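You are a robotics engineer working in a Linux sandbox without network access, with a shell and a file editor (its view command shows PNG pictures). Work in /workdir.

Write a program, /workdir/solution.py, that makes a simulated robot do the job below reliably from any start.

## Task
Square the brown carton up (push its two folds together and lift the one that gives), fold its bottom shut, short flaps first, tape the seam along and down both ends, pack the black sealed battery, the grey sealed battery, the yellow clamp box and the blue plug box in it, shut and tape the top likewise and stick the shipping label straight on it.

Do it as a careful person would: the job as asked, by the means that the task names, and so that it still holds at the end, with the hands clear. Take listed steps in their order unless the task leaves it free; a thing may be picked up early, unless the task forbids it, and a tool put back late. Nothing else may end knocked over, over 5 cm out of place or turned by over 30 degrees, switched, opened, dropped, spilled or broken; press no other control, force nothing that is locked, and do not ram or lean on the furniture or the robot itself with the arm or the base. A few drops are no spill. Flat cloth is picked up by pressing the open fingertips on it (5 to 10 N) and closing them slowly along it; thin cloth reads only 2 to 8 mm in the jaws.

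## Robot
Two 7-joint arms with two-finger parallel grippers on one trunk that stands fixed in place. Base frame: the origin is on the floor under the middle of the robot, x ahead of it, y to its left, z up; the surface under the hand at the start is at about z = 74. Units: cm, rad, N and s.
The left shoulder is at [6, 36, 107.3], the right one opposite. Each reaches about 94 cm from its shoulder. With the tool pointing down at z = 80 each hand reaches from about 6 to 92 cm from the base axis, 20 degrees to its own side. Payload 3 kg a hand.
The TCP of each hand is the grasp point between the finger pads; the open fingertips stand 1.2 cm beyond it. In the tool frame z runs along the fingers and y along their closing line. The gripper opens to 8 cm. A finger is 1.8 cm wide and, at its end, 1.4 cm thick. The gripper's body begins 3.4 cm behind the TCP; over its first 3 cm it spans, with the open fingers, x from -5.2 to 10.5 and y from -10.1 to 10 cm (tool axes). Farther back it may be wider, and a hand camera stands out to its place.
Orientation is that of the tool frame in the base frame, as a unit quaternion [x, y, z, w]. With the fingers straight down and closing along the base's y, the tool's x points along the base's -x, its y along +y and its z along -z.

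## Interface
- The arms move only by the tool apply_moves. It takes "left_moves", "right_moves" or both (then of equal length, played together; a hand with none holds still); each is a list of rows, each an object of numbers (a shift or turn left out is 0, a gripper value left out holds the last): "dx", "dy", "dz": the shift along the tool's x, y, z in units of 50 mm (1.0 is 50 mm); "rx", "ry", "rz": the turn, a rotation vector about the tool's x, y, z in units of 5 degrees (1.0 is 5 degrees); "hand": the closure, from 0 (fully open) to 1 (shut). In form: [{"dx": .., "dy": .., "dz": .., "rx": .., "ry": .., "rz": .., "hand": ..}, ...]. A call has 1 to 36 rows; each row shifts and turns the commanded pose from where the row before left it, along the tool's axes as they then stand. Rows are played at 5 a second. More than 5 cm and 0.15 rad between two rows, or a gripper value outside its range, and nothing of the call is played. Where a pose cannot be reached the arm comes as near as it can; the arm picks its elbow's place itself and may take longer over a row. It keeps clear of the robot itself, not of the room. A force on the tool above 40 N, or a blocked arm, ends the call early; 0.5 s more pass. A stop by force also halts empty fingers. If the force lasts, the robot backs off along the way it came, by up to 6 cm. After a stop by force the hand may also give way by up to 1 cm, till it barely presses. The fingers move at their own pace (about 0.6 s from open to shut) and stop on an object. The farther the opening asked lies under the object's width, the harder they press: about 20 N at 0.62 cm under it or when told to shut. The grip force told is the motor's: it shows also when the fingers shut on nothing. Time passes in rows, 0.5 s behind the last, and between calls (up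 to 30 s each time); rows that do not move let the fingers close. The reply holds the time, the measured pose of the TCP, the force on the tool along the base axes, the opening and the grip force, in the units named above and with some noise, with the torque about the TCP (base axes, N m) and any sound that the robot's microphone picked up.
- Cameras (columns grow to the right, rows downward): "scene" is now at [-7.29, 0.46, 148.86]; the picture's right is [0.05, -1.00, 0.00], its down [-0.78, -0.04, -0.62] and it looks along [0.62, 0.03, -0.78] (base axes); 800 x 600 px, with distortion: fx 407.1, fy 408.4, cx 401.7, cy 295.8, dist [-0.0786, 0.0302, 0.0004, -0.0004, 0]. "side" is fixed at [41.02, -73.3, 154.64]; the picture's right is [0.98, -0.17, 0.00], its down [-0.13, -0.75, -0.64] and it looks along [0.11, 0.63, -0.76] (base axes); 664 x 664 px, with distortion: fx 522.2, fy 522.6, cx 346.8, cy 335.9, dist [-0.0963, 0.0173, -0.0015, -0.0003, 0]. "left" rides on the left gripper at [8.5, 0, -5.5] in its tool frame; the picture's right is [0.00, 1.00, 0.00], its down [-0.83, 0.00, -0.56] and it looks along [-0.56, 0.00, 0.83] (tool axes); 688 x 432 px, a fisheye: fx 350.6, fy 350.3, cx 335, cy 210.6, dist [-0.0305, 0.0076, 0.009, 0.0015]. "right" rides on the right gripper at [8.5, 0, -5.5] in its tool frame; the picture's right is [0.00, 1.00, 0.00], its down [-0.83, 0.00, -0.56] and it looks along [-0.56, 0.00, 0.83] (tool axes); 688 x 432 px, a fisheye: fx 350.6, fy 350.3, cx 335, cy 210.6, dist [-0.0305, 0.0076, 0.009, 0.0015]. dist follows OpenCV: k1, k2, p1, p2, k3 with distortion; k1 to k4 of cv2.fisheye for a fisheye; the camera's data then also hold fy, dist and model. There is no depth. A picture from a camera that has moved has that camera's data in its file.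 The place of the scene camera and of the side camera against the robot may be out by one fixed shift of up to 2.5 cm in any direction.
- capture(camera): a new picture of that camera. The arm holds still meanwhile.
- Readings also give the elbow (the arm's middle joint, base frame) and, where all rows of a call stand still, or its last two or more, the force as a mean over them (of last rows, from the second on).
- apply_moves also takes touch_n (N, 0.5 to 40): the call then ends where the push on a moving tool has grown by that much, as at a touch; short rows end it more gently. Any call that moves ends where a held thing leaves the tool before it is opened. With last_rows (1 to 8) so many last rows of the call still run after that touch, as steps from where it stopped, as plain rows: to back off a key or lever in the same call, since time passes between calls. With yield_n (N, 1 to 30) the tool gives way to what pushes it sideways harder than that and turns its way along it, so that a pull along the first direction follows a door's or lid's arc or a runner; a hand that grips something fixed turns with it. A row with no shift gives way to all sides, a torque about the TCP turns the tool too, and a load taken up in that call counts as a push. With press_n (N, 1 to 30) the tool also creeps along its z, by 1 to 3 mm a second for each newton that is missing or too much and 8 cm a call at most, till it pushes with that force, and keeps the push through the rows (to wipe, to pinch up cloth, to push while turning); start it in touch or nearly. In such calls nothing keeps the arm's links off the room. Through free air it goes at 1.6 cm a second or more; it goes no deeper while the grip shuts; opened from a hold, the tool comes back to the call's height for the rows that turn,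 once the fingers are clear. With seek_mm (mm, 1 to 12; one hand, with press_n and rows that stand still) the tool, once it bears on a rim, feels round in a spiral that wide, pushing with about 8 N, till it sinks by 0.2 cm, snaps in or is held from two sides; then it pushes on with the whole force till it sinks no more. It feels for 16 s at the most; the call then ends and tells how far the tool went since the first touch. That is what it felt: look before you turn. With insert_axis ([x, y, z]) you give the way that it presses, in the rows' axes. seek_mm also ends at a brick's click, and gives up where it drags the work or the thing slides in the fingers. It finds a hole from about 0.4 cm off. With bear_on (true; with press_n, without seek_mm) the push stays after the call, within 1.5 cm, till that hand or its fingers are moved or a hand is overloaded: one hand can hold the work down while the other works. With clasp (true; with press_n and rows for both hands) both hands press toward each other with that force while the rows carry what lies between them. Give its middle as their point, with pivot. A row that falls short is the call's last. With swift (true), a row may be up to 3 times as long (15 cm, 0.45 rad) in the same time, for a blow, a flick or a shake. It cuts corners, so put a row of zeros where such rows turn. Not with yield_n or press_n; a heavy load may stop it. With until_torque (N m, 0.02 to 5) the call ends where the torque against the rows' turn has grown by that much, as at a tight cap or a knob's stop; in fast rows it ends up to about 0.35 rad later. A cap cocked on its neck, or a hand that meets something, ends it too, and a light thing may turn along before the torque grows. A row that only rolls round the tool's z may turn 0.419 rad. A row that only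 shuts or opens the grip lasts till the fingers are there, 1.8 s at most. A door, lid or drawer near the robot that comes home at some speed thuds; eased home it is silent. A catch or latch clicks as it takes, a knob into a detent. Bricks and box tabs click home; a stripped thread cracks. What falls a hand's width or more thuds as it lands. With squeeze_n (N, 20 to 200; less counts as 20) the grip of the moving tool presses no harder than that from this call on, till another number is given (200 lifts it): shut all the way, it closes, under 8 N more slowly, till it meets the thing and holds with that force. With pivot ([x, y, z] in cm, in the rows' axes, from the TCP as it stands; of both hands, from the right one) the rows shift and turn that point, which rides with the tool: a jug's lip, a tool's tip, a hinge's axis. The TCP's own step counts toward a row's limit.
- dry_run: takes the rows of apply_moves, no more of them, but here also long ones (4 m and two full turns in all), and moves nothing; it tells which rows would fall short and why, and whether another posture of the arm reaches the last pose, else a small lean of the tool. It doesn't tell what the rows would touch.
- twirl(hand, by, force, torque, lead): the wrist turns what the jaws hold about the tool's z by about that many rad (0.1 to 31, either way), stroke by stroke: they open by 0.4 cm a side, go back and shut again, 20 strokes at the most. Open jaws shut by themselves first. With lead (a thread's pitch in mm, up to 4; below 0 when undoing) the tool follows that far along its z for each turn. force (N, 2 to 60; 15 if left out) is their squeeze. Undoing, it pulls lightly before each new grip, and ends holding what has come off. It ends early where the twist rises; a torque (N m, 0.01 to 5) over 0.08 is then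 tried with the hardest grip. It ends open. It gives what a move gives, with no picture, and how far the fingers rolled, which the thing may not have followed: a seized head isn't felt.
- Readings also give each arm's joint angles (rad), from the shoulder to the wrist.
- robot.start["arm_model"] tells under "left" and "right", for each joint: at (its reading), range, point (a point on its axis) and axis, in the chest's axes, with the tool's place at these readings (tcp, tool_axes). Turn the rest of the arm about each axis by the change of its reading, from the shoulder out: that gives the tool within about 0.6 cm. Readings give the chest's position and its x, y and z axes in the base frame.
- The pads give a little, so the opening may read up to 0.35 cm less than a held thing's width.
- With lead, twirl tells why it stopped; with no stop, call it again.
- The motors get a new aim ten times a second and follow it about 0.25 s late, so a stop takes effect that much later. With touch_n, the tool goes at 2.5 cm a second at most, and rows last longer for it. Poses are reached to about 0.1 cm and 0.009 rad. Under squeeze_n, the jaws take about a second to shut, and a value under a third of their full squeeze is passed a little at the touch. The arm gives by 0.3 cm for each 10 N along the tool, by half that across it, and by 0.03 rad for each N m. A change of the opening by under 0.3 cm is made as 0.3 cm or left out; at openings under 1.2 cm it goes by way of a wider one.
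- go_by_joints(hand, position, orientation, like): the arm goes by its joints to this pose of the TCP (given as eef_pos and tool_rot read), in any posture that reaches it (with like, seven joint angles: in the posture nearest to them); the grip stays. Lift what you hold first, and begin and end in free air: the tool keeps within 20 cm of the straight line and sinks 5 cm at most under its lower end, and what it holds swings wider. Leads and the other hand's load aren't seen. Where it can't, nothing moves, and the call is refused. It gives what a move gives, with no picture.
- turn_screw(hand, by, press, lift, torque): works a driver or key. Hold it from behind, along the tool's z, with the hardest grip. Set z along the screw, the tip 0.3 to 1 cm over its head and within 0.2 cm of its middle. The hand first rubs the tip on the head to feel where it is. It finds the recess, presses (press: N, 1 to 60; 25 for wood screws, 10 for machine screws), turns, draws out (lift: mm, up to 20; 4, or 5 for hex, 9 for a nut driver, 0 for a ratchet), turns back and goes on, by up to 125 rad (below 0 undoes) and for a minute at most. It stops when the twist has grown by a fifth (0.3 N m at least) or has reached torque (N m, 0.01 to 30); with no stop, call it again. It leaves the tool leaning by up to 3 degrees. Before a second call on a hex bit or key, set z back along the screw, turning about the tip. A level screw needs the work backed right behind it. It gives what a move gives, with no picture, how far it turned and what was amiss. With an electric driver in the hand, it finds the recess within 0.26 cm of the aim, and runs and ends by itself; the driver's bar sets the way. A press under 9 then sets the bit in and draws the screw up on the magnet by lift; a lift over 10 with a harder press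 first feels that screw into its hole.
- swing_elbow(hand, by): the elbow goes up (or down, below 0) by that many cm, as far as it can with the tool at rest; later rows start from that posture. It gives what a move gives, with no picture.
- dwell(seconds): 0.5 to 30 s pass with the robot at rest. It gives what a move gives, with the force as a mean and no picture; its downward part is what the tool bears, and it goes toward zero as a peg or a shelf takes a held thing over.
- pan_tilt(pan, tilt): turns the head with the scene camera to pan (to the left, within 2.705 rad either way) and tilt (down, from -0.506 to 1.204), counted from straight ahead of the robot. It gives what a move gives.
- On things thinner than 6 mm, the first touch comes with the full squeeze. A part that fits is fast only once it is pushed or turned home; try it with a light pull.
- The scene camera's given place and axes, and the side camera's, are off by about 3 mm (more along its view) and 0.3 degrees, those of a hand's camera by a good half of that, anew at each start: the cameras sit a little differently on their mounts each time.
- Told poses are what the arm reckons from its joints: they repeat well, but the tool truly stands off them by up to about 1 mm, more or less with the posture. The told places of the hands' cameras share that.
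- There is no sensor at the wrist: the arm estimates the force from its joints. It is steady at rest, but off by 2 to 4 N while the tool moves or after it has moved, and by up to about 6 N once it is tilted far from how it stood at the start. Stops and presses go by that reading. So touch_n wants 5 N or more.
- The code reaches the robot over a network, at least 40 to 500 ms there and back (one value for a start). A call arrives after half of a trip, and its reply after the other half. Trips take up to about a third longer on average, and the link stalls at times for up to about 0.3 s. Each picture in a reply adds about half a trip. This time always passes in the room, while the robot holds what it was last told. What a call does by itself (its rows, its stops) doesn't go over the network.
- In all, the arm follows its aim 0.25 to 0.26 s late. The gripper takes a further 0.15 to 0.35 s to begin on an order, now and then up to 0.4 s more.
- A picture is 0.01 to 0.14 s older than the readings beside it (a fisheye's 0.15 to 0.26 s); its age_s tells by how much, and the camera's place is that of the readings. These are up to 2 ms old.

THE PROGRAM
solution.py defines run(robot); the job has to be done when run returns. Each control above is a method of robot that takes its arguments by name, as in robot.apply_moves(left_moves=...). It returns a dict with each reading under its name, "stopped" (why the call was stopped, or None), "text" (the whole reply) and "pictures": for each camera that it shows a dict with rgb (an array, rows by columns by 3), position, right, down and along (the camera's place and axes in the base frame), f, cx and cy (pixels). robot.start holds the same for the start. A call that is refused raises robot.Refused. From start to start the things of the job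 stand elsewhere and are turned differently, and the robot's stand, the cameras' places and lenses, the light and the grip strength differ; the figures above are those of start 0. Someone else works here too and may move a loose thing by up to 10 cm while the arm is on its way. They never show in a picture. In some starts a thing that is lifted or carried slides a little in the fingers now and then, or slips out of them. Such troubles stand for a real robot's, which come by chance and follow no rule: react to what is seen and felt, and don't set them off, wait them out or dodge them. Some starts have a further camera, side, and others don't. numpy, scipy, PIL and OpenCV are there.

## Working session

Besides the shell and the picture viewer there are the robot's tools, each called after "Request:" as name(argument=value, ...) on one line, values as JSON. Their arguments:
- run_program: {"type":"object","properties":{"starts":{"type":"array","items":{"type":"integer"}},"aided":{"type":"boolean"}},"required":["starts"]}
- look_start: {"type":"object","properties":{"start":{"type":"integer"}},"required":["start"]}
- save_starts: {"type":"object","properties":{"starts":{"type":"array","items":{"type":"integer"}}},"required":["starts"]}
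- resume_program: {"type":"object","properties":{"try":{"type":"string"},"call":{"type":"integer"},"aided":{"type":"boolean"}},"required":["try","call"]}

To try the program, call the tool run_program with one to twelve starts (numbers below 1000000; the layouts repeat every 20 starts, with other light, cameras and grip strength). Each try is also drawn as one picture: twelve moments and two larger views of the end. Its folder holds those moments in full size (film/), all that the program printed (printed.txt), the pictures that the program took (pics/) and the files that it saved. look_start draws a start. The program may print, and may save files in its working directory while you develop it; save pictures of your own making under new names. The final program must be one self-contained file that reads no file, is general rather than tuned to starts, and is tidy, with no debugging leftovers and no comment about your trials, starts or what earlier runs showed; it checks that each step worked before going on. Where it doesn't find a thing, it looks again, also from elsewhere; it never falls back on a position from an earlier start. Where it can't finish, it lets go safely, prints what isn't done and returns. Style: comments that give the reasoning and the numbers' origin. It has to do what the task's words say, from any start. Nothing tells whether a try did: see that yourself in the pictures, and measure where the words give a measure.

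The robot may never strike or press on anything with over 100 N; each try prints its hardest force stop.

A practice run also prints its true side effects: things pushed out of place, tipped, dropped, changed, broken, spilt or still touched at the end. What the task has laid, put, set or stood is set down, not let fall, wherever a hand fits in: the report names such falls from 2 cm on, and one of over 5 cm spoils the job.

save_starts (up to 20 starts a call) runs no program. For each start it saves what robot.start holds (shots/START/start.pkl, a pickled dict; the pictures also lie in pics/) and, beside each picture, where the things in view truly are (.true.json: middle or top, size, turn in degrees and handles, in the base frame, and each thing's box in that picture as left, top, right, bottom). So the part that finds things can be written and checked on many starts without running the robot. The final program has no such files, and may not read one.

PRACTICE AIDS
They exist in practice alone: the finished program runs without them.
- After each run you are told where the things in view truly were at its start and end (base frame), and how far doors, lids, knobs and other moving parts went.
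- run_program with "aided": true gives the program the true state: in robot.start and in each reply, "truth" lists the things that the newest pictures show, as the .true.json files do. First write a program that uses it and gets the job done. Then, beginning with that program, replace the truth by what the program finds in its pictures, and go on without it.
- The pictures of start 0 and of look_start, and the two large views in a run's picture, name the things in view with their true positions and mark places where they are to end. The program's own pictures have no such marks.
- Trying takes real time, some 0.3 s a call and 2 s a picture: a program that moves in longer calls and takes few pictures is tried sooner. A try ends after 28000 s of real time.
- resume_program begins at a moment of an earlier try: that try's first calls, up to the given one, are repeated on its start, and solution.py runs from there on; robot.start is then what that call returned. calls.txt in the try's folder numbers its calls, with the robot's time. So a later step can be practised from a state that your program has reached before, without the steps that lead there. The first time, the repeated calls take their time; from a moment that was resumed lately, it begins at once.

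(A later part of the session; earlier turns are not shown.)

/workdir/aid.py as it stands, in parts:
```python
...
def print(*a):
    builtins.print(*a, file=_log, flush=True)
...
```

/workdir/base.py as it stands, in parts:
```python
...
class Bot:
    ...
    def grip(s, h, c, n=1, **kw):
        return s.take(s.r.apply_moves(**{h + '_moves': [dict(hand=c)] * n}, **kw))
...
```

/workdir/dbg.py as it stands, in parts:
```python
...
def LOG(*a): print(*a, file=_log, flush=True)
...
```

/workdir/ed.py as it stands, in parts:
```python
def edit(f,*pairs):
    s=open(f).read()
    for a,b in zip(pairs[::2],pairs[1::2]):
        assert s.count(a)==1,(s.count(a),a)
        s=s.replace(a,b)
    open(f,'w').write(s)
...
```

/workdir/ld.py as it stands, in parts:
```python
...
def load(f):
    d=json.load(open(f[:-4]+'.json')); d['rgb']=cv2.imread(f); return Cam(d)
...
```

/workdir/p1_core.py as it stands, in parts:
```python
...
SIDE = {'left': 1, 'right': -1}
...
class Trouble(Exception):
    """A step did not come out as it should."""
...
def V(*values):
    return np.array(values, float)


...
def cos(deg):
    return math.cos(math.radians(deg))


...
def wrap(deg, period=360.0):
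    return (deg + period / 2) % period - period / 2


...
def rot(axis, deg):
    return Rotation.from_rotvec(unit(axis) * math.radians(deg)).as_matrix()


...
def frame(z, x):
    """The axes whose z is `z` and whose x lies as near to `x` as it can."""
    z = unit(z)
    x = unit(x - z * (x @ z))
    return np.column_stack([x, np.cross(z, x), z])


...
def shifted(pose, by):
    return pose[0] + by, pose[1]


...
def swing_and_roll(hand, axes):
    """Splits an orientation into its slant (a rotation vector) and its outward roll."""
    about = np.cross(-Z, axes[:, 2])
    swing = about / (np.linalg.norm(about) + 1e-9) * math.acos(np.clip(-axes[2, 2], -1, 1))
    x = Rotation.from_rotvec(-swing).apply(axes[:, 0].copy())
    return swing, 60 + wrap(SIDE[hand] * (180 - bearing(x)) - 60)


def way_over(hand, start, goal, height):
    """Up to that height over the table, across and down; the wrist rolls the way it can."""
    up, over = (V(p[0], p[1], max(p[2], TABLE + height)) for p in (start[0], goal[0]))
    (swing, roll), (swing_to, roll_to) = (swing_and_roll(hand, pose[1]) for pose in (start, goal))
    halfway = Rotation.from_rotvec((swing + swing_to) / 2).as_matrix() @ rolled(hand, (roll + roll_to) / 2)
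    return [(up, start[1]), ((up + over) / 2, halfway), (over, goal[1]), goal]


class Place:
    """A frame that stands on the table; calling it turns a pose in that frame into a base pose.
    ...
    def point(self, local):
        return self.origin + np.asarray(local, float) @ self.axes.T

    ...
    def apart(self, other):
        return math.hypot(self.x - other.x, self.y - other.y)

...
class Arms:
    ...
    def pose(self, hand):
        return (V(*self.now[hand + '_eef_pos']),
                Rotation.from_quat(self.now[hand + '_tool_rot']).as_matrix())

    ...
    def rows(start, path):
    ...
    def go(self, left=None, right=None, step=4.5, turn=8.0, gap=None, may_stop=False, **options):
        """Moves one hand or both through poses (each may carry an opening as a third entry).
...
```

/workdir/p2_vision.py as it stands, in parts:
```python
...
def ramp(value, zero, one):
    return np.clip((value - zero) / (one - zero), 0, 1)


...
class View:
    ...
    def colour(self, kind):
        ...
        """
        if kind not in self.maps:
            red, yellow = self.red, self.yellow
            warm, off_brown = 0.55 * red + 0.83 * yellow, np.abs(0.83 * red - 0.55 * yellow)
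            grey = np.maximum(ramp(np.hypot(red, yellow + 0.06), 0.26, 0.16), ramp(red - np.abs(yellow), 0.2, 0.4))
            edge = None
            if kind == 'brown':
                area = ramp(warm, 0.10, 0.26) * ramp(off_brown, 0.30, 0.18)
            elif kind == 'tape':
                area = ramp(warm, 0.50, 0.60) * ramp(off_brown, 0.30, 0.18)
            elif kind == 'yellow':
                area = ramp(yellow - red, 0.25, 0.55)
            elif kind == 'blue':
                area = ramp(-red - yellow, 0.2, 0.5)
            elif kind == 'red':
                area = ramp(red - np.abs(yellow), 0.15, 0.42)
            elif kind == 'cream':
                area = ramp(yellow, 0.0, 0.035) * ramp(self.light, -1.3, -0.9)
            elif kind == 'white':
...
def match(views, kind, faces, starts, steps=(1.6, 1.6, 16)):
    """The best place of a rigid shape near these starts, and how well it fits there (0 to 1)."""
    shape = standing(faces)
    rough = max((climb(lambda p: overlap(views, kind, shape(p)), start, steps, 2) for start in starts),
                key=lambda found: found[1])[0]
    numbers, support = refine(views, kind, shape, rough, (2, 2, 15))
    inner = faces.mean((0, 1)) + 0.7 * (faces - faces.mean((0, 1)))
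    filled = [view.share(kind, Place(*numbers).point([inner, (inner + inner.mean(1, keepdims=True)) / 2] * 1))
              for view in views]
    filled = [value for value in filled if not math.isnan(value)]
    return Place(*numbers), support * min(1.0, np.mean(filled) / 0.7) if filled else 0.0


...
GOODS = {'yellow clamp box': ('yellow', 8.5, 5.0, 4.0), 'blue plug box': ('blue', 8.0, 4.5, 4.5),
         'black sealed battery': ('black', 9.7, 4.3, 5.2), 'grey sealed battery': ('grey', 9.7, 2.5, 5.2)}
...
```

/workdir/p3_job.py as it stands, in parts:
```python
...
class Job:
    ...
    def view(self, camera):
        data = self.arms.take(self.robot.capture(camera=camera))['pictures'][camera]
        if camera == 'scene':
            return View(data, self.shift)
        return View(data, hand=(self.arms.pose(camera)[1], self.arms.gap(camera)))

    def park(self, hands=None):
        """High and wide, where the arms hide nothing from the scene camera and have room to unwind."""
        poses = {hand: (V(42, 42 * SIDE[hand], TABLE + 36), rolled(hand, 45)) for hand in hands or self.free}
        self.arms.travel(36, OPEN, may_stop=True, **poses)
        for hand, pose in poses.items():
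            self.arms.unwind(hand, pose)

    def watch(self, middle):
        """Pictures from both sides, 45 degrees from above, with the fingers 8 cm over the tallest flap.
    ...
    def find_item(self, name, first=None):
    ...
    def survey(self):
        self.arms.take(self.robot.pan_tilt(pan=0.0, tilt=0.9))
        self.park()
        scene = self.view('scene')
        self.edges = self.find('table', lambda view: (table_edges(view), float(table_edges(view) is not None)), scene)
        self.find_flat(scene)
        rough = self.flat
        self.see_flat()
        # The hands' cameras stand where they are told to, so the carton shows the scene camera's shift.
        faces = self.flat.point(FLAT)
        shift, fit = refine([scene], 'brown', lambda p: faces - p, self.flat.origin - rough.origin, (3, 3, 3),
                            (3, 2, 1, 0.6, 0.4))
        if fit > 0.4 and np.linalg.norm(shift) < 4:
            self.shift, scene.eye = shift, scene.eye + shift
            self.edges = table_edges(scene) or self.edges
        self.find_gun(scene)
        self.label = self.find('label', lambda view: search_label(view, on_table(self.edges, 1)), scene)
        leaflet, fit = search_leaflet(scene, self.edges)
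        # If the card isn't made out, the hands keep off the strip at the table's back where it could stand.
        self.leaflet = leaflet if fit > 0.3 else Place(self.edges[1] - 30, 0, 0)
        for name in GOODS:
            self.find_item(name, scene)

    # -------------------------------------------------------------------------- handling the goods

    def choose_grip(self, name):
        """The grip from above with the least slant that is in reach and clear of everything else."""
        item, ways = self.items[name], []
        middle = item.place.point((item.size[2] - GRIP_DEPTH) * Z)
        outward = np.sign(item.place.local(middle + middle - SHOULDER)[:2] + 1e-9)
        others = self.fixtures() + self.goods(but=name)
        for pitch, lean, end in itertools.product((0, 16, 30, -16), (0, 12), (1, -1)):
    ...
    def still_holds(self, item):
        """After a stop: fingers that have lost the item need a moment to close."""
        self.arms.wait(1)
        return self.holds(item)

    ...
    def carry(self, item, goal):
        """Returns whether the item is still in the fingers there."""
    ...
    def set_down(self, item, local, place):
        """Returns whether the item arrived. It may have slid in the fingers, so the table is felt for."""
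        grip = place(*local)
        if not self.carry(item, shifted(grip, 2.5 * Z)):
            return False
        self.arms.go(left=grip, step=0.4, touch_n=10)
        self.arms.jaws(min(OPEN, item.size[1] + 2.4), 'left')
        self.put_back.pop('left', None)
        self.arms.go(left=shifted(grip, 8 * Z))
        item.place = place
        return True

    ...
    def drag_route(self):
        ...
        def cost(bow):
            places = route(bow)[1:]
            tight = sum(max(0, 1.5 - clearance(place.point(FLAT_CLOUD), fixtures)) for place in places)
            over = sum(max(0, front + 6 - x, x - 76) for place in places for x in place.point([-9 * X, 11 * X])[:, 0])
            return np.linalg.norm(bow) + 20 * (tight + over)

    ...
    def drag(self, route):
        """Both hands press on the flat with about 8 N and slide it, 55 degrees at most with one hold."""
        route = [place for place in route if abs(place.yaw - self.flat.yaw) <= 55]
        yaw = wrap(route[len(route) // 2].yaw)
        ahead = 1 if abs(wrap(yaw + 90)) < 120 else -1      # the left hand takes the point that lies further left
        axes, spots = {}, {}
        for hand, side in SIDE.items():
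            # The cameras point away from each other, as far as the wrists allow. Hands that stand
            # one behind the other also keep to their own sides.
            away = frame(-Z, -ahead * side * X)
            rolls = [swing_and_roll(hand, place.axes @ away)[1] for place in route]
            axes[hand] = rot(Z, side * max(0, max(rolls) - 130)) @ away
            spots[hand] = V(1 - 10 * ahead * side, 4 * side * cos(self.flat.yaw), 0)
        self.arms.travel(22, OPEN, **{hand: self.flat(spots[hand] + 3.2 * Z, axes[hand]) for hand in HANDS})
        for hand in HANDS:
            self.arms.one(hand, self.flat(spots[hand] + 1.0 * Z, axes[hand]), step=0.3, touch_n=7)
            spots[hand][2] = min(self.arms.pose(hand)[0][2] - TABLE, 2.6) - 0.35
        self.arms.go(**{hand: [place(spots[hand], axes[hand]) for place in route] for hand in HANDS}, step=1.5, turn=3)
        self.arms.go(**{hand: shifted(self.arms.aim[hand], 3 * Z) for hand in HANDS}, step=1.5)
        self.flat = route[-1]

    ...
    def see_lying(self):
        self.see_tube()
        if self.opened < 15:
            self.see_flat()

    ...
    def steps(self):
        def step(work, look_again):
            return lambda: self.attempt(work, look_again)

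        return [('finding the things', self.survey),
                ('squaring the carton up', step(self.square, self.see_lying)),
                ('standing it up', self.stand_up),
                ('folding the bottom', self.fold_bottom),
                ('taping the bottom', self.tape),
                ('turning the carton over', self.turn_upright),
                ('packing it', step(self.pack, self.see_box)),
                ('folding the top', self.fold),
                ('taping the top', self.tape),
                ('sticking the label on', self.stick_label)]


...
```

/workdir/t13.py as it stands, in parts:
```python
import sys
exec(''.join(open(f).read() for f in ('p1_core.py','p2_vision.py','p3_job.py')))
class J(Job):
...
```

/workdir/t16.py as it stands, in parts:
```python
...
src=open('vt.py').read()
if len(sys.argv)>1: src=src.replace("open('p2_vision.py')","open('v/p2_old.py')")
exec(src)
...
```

```bash
cd /workdir && cat base.py; python3 - <<'E'
import json
L=json.load(open('lays.json')); print(type(L), len(L))
for k,v in (L.items() if isinstance(L,dict) else enumerate(L)):
    s=v.get('state',v); print(k, [round(x,1) for x in s['flat'][1:4]], s['edges'])
E
cat ed.py; grep -n "dry_run" runs/079_start14/calls.txt | head -3
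```

```text
import math, json, pickle
import numpy as np
import cv2
from scipy.spatial.transform import Rotation as Rot, Slerp

def unit(v):
    v = np.asarray(v, float); return v / np.linalg.norm(v)
def V(*a): return np.array(a, float)
def rot(axis, deg): return Rot.from_rotvec(unit(axis) * math.radians(deg)).as_matrix()
def frame(z, x=None, y=None):
    z = unit(z)
    if x is not None:
        x = np.asarray(x, float); x = unit(x - z * (x @ z)); y = np.cross(z, x)
    else:
        y = np.asarray(y, float); y = unit(y - z * (y @ z)); x = np.cross(y, z)
    return np.column_stack([x, y, z])
X, Y, Z = np.eye(3)
DOWN = frame(-Z, x=-X)

class Bot:
    def __init__(s, robot):
        s.r = robot; s.last = robot.start; s.cmd = {h: s.pose(h) for h in ('left', 'right')}
    def pose(s, h):
        return np.array(s.last[h + '_eef_pos'], float), Rot.from_quat(s.last[h + '_tool_rot']).as_matrix()
    def force(s, h): return np.array(s.last[h + '_force'], float)
    def gap(s, h): return s.last[h + '_finger_gap']
    def take(s, rep):
        s.last = {**s.last, **rep}
        if rep.get('stopped'): s.cmd = {h: s.pose(h) for h in s.cmd}
        return rep
    def rows(s, start, poses, hand=None):
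        p, R = start; out = []
        for q, Q in poses:
            d = R.T @ (q - p) / 5; w = Rot.from_matrix(R.T @ Q).as_rotvec() / math.radians(5)
            row = dict(dx=d[0], dy=d[1], dz=d[2], rx=w[0], ry=w[1], rz=w[2])
            row = {k: float(v) for k, v in row.items()}
            if hand is not None: row['hand'] = hand
            out.append(row); p, R = q, Q
        return out
    def go(s, left=None, right=None, step=3.0, turn=7.0, hand=None, **kw):
        """left/right: lists of waypoints (p,R), equal length"""
        tg = {h: (w if isinstance(w, list) else [w]) for h, w in (('left', left), ('right', right)) if w is not None}
        cur = {h: s.cmd[h] for h in tg}; path = {h: [] for h in tg}
        for i in range(len(next(iter(tg.values())))):
            n = 1
            for h in tg:
                q, Q = tg[h][i]; p, R = cur[h]
                if Q is None: Q = R
                tg[h][i] = (np.array(q, float), Q)
                n = max(n, math.ceil(np.linalg.norm(q - p) / step), math.ceil(math.degrees(Rot.from_matrix(R.T @ Q).magnitude()) / turn))
            for h in tg:
                q, Q = tg[h][i]; p, R = cur[h]; w = Rot.from_matrix(R.T @ Q).as_rotvec()
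                path[h] += [(p + (q - p) * k / n, R @ Rot.from_rotvec(w * k / n).as_matrix()) for k in range(1, n + 1)]
                cur[h] = (q, Q)
        n = len(next(iter(path.values())))
        for a in range(0, n, 36):
            rep = s.take(s.r.apply_moves(**{h + '_moves': s.rows(s.cmd[h], path[h][a:a + 36], hand) for h in tg}, **kw))
            short = [k + ': ' + str(rep[k]) for k in rep if 'out of reach' in k or 'short' in k]
            if short: print('SHORT', short); rep['stopped'] = s.last['stopped'] = rep['stopped'] or 'short'
            for h in tg: s.cmd[h] = s.pose(h) if rep['stopped'] or 'press_n' in kw or 'yield_n' in kw else path[h][a:a + 36][-1]
            if rep['stopped']: break
        return rep
    def grip(s, h, c, n=1, **kw):
        return s.take(s.r.apply_moves(**{h + '_moves': [dict(hand=c)] * n}, **kw))
    def still(s, h='right', n=2):
        return s.take(s.r.apply_moves(**{h + '_moves': [dict(dx=0.0)] * n}))
    def snap(s, cam):
        rep = s.r.capture(camera=cam); s.take(rep); return rep['pictures'][cam]
    def show(s, tag=''):
        L = s.last
        print(tag, 't=%.1f' % L['time_s'], *['%s %s F%s g%.2f' % (h[0], L[h + '_eef_pos'], L[h + '_force'], L[h + '_finger_gap']) for h in ('left', 'right')], L['stopped'] or '')

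def look_pose(cam_at, target, up_x):
    """tool pose that puts the hand camera at cam_at looking at target; tool x roughly along up_x"""
    a = unit(np.asarray(target, float) - cam_at)
    C = frame(a, x=up_x)
    Ct = frame(V(-0.5625, 0, 0.8268), y=Y)
    R = C @ Ct.T
    return np.asarray(cam_at) - R @ V(8.5, 0, -5.5), R
<class 'list'> 20
0 [43.6, -7.0, -81.5] [31.0, 108.5, -85.5, 53.5]
1 [41.8, 9.2, -82.7] [19.5, 97.5, -69.0, 70.5]
2 [43.2, 9.0, -74.7] [25.0, 104.0, -70.0, 72.0]
3 [41.5, 4.8, -93.8] [23.0, 101.5, -76.5, 64.0]
4 [53.7, 1.8, -122.0] [26.0, 103.5, -76.0, 63.5]
5 [47.8, 14.5, -85.5] [30.0, 107.5, -64.0, 76.5]
6 [61.8, -4.2, -169.1] [29.0, 107.0, -75.5, 64.5]
7 [36.0, 11.0, -89.3] [20.0, 98.5, -75.0, 65.5]
8 [68.8, 13.6, -161.8] [37.0, 114.0, -69.5, 70.5]
9 [44.4, 18.1, -46.0] [21.0, 97.5, -65.0, 73.5]
10 [54.0, -8.6, -100.0] [35.0, 113.0, -85.0, 55.0]
11 [44.0, 9.4, -92.3] [21.0, 99.5, -67.5, 73.0]
12 [36.6, -1.4, -73.3] [22.0, 101.0, -78.5, 62.0]
13 [36.9, 7.9, -89.9] [21.5, 98.5, -73.5, 65.5]
14 [44.0, 1.8, 12.9] [23.0, 100.0, -69.5, 69.5]
15 [48.0, 3.4, -60.3] [27.5, 105.5, -79.0, 61.5]
16 [52.4, 10.8, -56.1] [32.0, 109.5, -68.0, 71.5]
17 [58.3, 10.2, -89.3] [36.5, 109.0, -68.0, 71.5]
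18 [57.9, -2.0, -88.5] [36.0, 113.5, -80.5, 59.5]
19 [40.1, 10.8, -76.2] [28.0, 106.0, -71.5, 69.0]
def edit(f,*pairs):
    s=open(f).read()
    for a,b in zip(pairs[::2],pairs[1::2]):
        assert s.count(a)==1,(s.count(a),a)
        s=s.replace(a,b)
    open(f,'w').write(s)
def between(f,a,b,new):
    s=open(f).read(); assert s.count(a)==1,(s.count(a),a); i=s.index(a); k=s.index(b,i) if b else len(s)
    open(f,'w').write(s[:i]+new+s[k:])
7:7 13.4 s dry_run
14:14 24.9 s dry_run
19:19 32.8 s dry_run
```

```bash
cd /workdir && cat > x2.py <<'E'
def experiment(j,a):
    j.park()
    j.watch(V(50,0,74))
    start=Place(52,13,-90)
    def holds(flat):
        out=[]
        for _ in range(5):
            turn=wrap(start.yaw-flat.yaw)
            route=[Place(*(flat.origin*(1-t)+start.origin*t)[:2],flat.yaw+turn*t) for t in np.linspace(0,1,13)]
            route=[p for p in route if abs(p.yaw-flat.yaw)<=55]
            out.append(route); flat=route[-1]
            if flat.apart(start)<.1 and abs(wrap(flat.yaw+90))<1: break
        return out
    H=[]
    for f in ((42,1,13),(42,12,35),(44,18,-46),(36,-1,-73),(36,11,-90),(54,-9,-100),(54,2,-122),(62,-4,-169),(69,14,-162),(60,5,160),(50,-5,95),(55,0,0)):
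        H+=holds(Place(*f))
    for half,mid,lat,lean in ((10,1,4,0),(10,1,6.5,0),(12,3,4,0),(12,3,6.5,0),(10,1,4,10),(10,1,6.5,10),(12,3,6.5,8)):
        bad=[]
        for route in H:
            flat=route[0]
            yaw = wrap(route[len(route) // 2].yaw)
            ahead = 1 if abs(wrap(yaw + 90)) < 120 else -1
            moves={}
            for hand, side in SIDE.items():
                away = frame(-Z, -ahead * side * X)
                rolls = [swing_and_roll(hand, place.axes @ away)[1] for place in route]
                axes = rot(Z, side * max(0, max(rolls) - 130)) @ away @ rot(Y,-lean)
                spot = V(mid - half * ahead * side, lat * side * cos(flat.yaw), 0)
                way=way_over(hand,a.aim[hand],flat(spot+3.2*Z,axes),22)+[p(spot+2*Z,axes) for p in (route[0],route[len(route)//2],route[-1])]
                moves[hand+'_moves']=a.rows(a.aim[hand],[(*p,None) for p in way])
            r=j.robot.dry_run(**moves)
            k=[key[:5]+str(r[key])[:95] for key in r if 'fall short' in key]
            if k: bad.append((flat,k))
        LOG('STANCE',half,mid,lat,lean,len(bad),'of',len(H))
        for b in bad: LOG('   ',*b)
E
./mk x=x2.py 079_start14 1
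```

```text
try 079_start14 call 4
```

Request:
resume_program(try="079_start14", call=4, aided=true)

```text
start 14: the program ran to its end; ended at 52 s after 158 calls; force stops 0; side effects: none; picture: runs/087_start14/film.png
truly, at the start (base frame, cm): brown carton middle [42.2, 1.2, 74.2], turned 13.0 degrees; black sealed battery middle [33.6, 20.4, 76.9], turned 173.0 degrees; brown carton inside top [43.2, -3.1, 82.8], turned 13.0 degrees; grey sealed battery middle [47.4, 30.7, 76.9], turned 138.0 degrees; yellow clamp box middle [47.8, 43.0, 76.0], turned 80.0 degrees; blue plug box middle [69.7, 34.4, 76.2], turned -115.0 degrees; shipping label middle [62.6, -27.6, 81.5], turned -91.0 degrees; brown carton back bottom flap middle [60.8, -4.1, 75.2], turned to 0.0 degrees (shut 90.0, open 0.0); brown carton front bottom flap middle [44.3, -7.9, 74.2], turned to 0.0 degrees (shut 90.0, open 0.0); brown carton left bottom flap middle [40.8, -8.3, 74.9], turned to 0.0 degrees (shut 90.0, open 0.0); brown carton back wall middle [58.7, 5.0, 75.2], turned to 178.0 degrees (shut 90.0, open 0.0); brown carton left wall middle [38.7, 0.4, 74.9], turned to 2.0 degrees (shut 90.0, open 0.0); label feeder middle [65.2, -27.7, 77.7], turned -91.0 degrees; brown carton back top flap middle [56.6, 14.2, 75.2], turned to 0.0 degrees (shut 90.0, open 0.0); brown carton front top flap middle [40.1, 10.4, 74.2], turned to 0.0 degrees (shut 90.0, open 0.0); brown carton left top flap middle [36.7, 9.2, 74.9], turned to 0.0 degrees (shut 90.0, open 0.0)
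truly, at the end (base frame, cm): brown carton middle [42.2, 1.2, 74.2], turned 13.0 degrees; black sealed battery middle [33.6, 20.4, 76.9], turned 173.0 degrees; brown carton inside top [43.2, -3.1, 82.8], turned 13.0 degrees; grey sealed battery middle [47.4, 30.7, 76.9], turned 138.0 degrees; yellow clamp box middle [47.8, 43.0, 76.0], turned 80.0 degrees; blue plug box middle [69.7, 34.4, 76.2], turned -115.0 degrees; shipping label middle [62.6, -27.6, 81.5], turned -91.0 degrees; brown carton left bottom flap middle [40.8, -8.3, 74.9], turned to 0.0 degrees (shut 90.0, open 0.0); red tape gun middle [42.0, -37.3, 76.9], turned 43.0 degrees; brown carton front top flap middle [40.1, 10.4, 74.2], turned to 0.0 degrees (shut 90.0, open 0.0); brown carton left top flap middle [36.7, 9.2, 74.9], turned to 0.0 degrees (shut 90.0, open 0.0); brown carton front bottom flap middle [44.3, -7.9, 74.2], turned to 0.0 degrees (shut 90.0, open 0.0); brown carton back top flap middle [56.6, 14.2, 75.2], turned to 0.0 degrees (shut 90.0, open 0.0); brown carton right top flap middle [60.1, 14.6, 74.5], turned to -0.0 degrees (shut 90.0, open 0.0); brown carton left wall middle [38.7, 0.4, 74.9], turned to 2.0 degrees (shut 90.0, open 0.0); label feeder middle [65.2, -27.7, 77.7], turned -91.0 degrees
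truly, parts that move: brown carton back bottom flap turns from 90 (shut) to 0 (open) degrees: 0 at the start, 0 to 0 on the way, 0 at the end; brown carton front bottom flap turns from 90 (shut) to 0 (open) degrees: 0 at the start, 0 to 0 on the way, 0 at the end; brown carton left bottom flap turns from 90 (shut) to 0 (open) degrees: 0 at the start, 0 to 0 on the way, 0 at the end; brown carton back wall turns from 90 (shut) to 0 (open) degrees: 178 at the start, 178 to 178 on the way, 178 at the end; brown carton left wall turns from 90 (shut) to 0 (open) degrees: 2 at the start, 2 to 2 on the way, 2 at the end; brown carton back top flap turns from 90 (shut) to 0 (open) degrees: 0 at the start, 0 to 0 on the way, 0 at the end; brown carton front top flap turns from 90 (shut) to 0 (open) degrees: 0 at the start, 0 to 0 on the way, 0 at the end; brown carton left top flap turns from 90 (shut) to 0 (open) degrees: 0 at the start, 0 to 0 on the way, 0 at the end
```

```bash
cd /workdir && grep -A40 STANCE runs/087_start14/log.txt | cut -c1-200
```

```text
STANCE 10 1 4 0 4 of 22
    (42.0, 1.0, 13.0 deg) ['left row 3 (row 3: the arm would meet the other arm; short by 5.4 cm and 0.384 rad; another posture ']
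    (42.0, 12.0, 35.0 deg) ['rightrow 3, 4, 5, 6, 7 (row 3: joint 1 at its end (1 is at the shoulder); short by 7.1 cm and 0.122 ']
    (50.5, -0.5, 138.8 deg) ['left row 3 (row 3: the arm would meet the other arm; short by 7.2 cm and 0.157 rad; another posture ', 'rightrow 3 (row 3: the arm would meet the other arm; short by 6.6 
    (55.0, 0.0, 0.0 deg) ['left row 3, 4 (row 3: the arm would meet the other arm; short by 0.6 cm and 0.035 rad; another postu']
STANCE 10 1 6.5 0 1 of 22
    (42.0, 12.0, 35.0 deg) ['left row 3 (row 3: the arm would meet the other arm; short by 6.1 cm and 0.611 rad; another posture ']
STANCE 12 3 4 0 1 of 22
    (42.0, 12.0, 35.0 deg) ['left row 3 (row 3: the arm would meet the other arm; short by 8.7 cm and 0.89 rad; another posture o']
STANCE 12 3 6.5 0 0 of 22
STANCE 10 1 4 10 1 of 22
    (42.0, 12.0, 35.0 deg) ['left row 3 (row 3: the arm would meet the other arm; short by 7.4 cm and 0.75 rad; another posture o']
STANCE 10 1 6.5 10 0 of 22
STANCE 12 3 6.5 8 0 of 22
```

```bash
cd /workdir && cat > e1.py <<'E'
from ed import *
f='p3_job.py'
edit(f,"spots[hand] = V(1 - 10 * ahead * side, 4 * side * cos(self.flat.yaw), 0)","spots[hand] = V(3 - 12 * ahead * side, 6.5 * side * cos(self.flat.yaw), 0)",
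"place.point([-9 * X, 11 * X])","place.point([-9 * X, 15 * X])",
"""        if not self.carry(item, shifted(grip, 2.5 * Z)):
            return False
        self.arms.go(left=grip, step=0.4, touch_n=10)
""","""        if not self.carry(item, shifted(grip, 6.5 * Z)):
            return False
        self.arms.go(left=grip, step=0.4, touch_n=10)
        if self.arms.pose('left')[0][2] > grip[0][2] + 3 and self.still_holds(item):
            raise Trouble('something is in the way of the %s' % item.name)
""",
"""        for name in GOODS:
            self.find_item(name, scene)
""","""        for name in GOODS:
            self.find_item(name, scene)

    def see_table(self):
        \"\"\"After trouble with the lying carton, the goods may have been pushed too.\"\"\"
        self.see_lying()
        self.park()
        scene = self.view('scene')
        for name in GOODS:
            self.find_item(name, scene)
""",
"step(self.square, self.see_lying)","step(self.square, self.see_table)")
edit('p2_vision.py',"""            elif kind == 'tape':
                area = ramp(warm, 0.50, 0.60) * ramp(off_brown, 0.30, 0.18)
""","", "/ 2] * 1))","/ 2]))")
E
PYTHONPATH=. python3 e1.py && ./mk
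```

```text
(no output)
```

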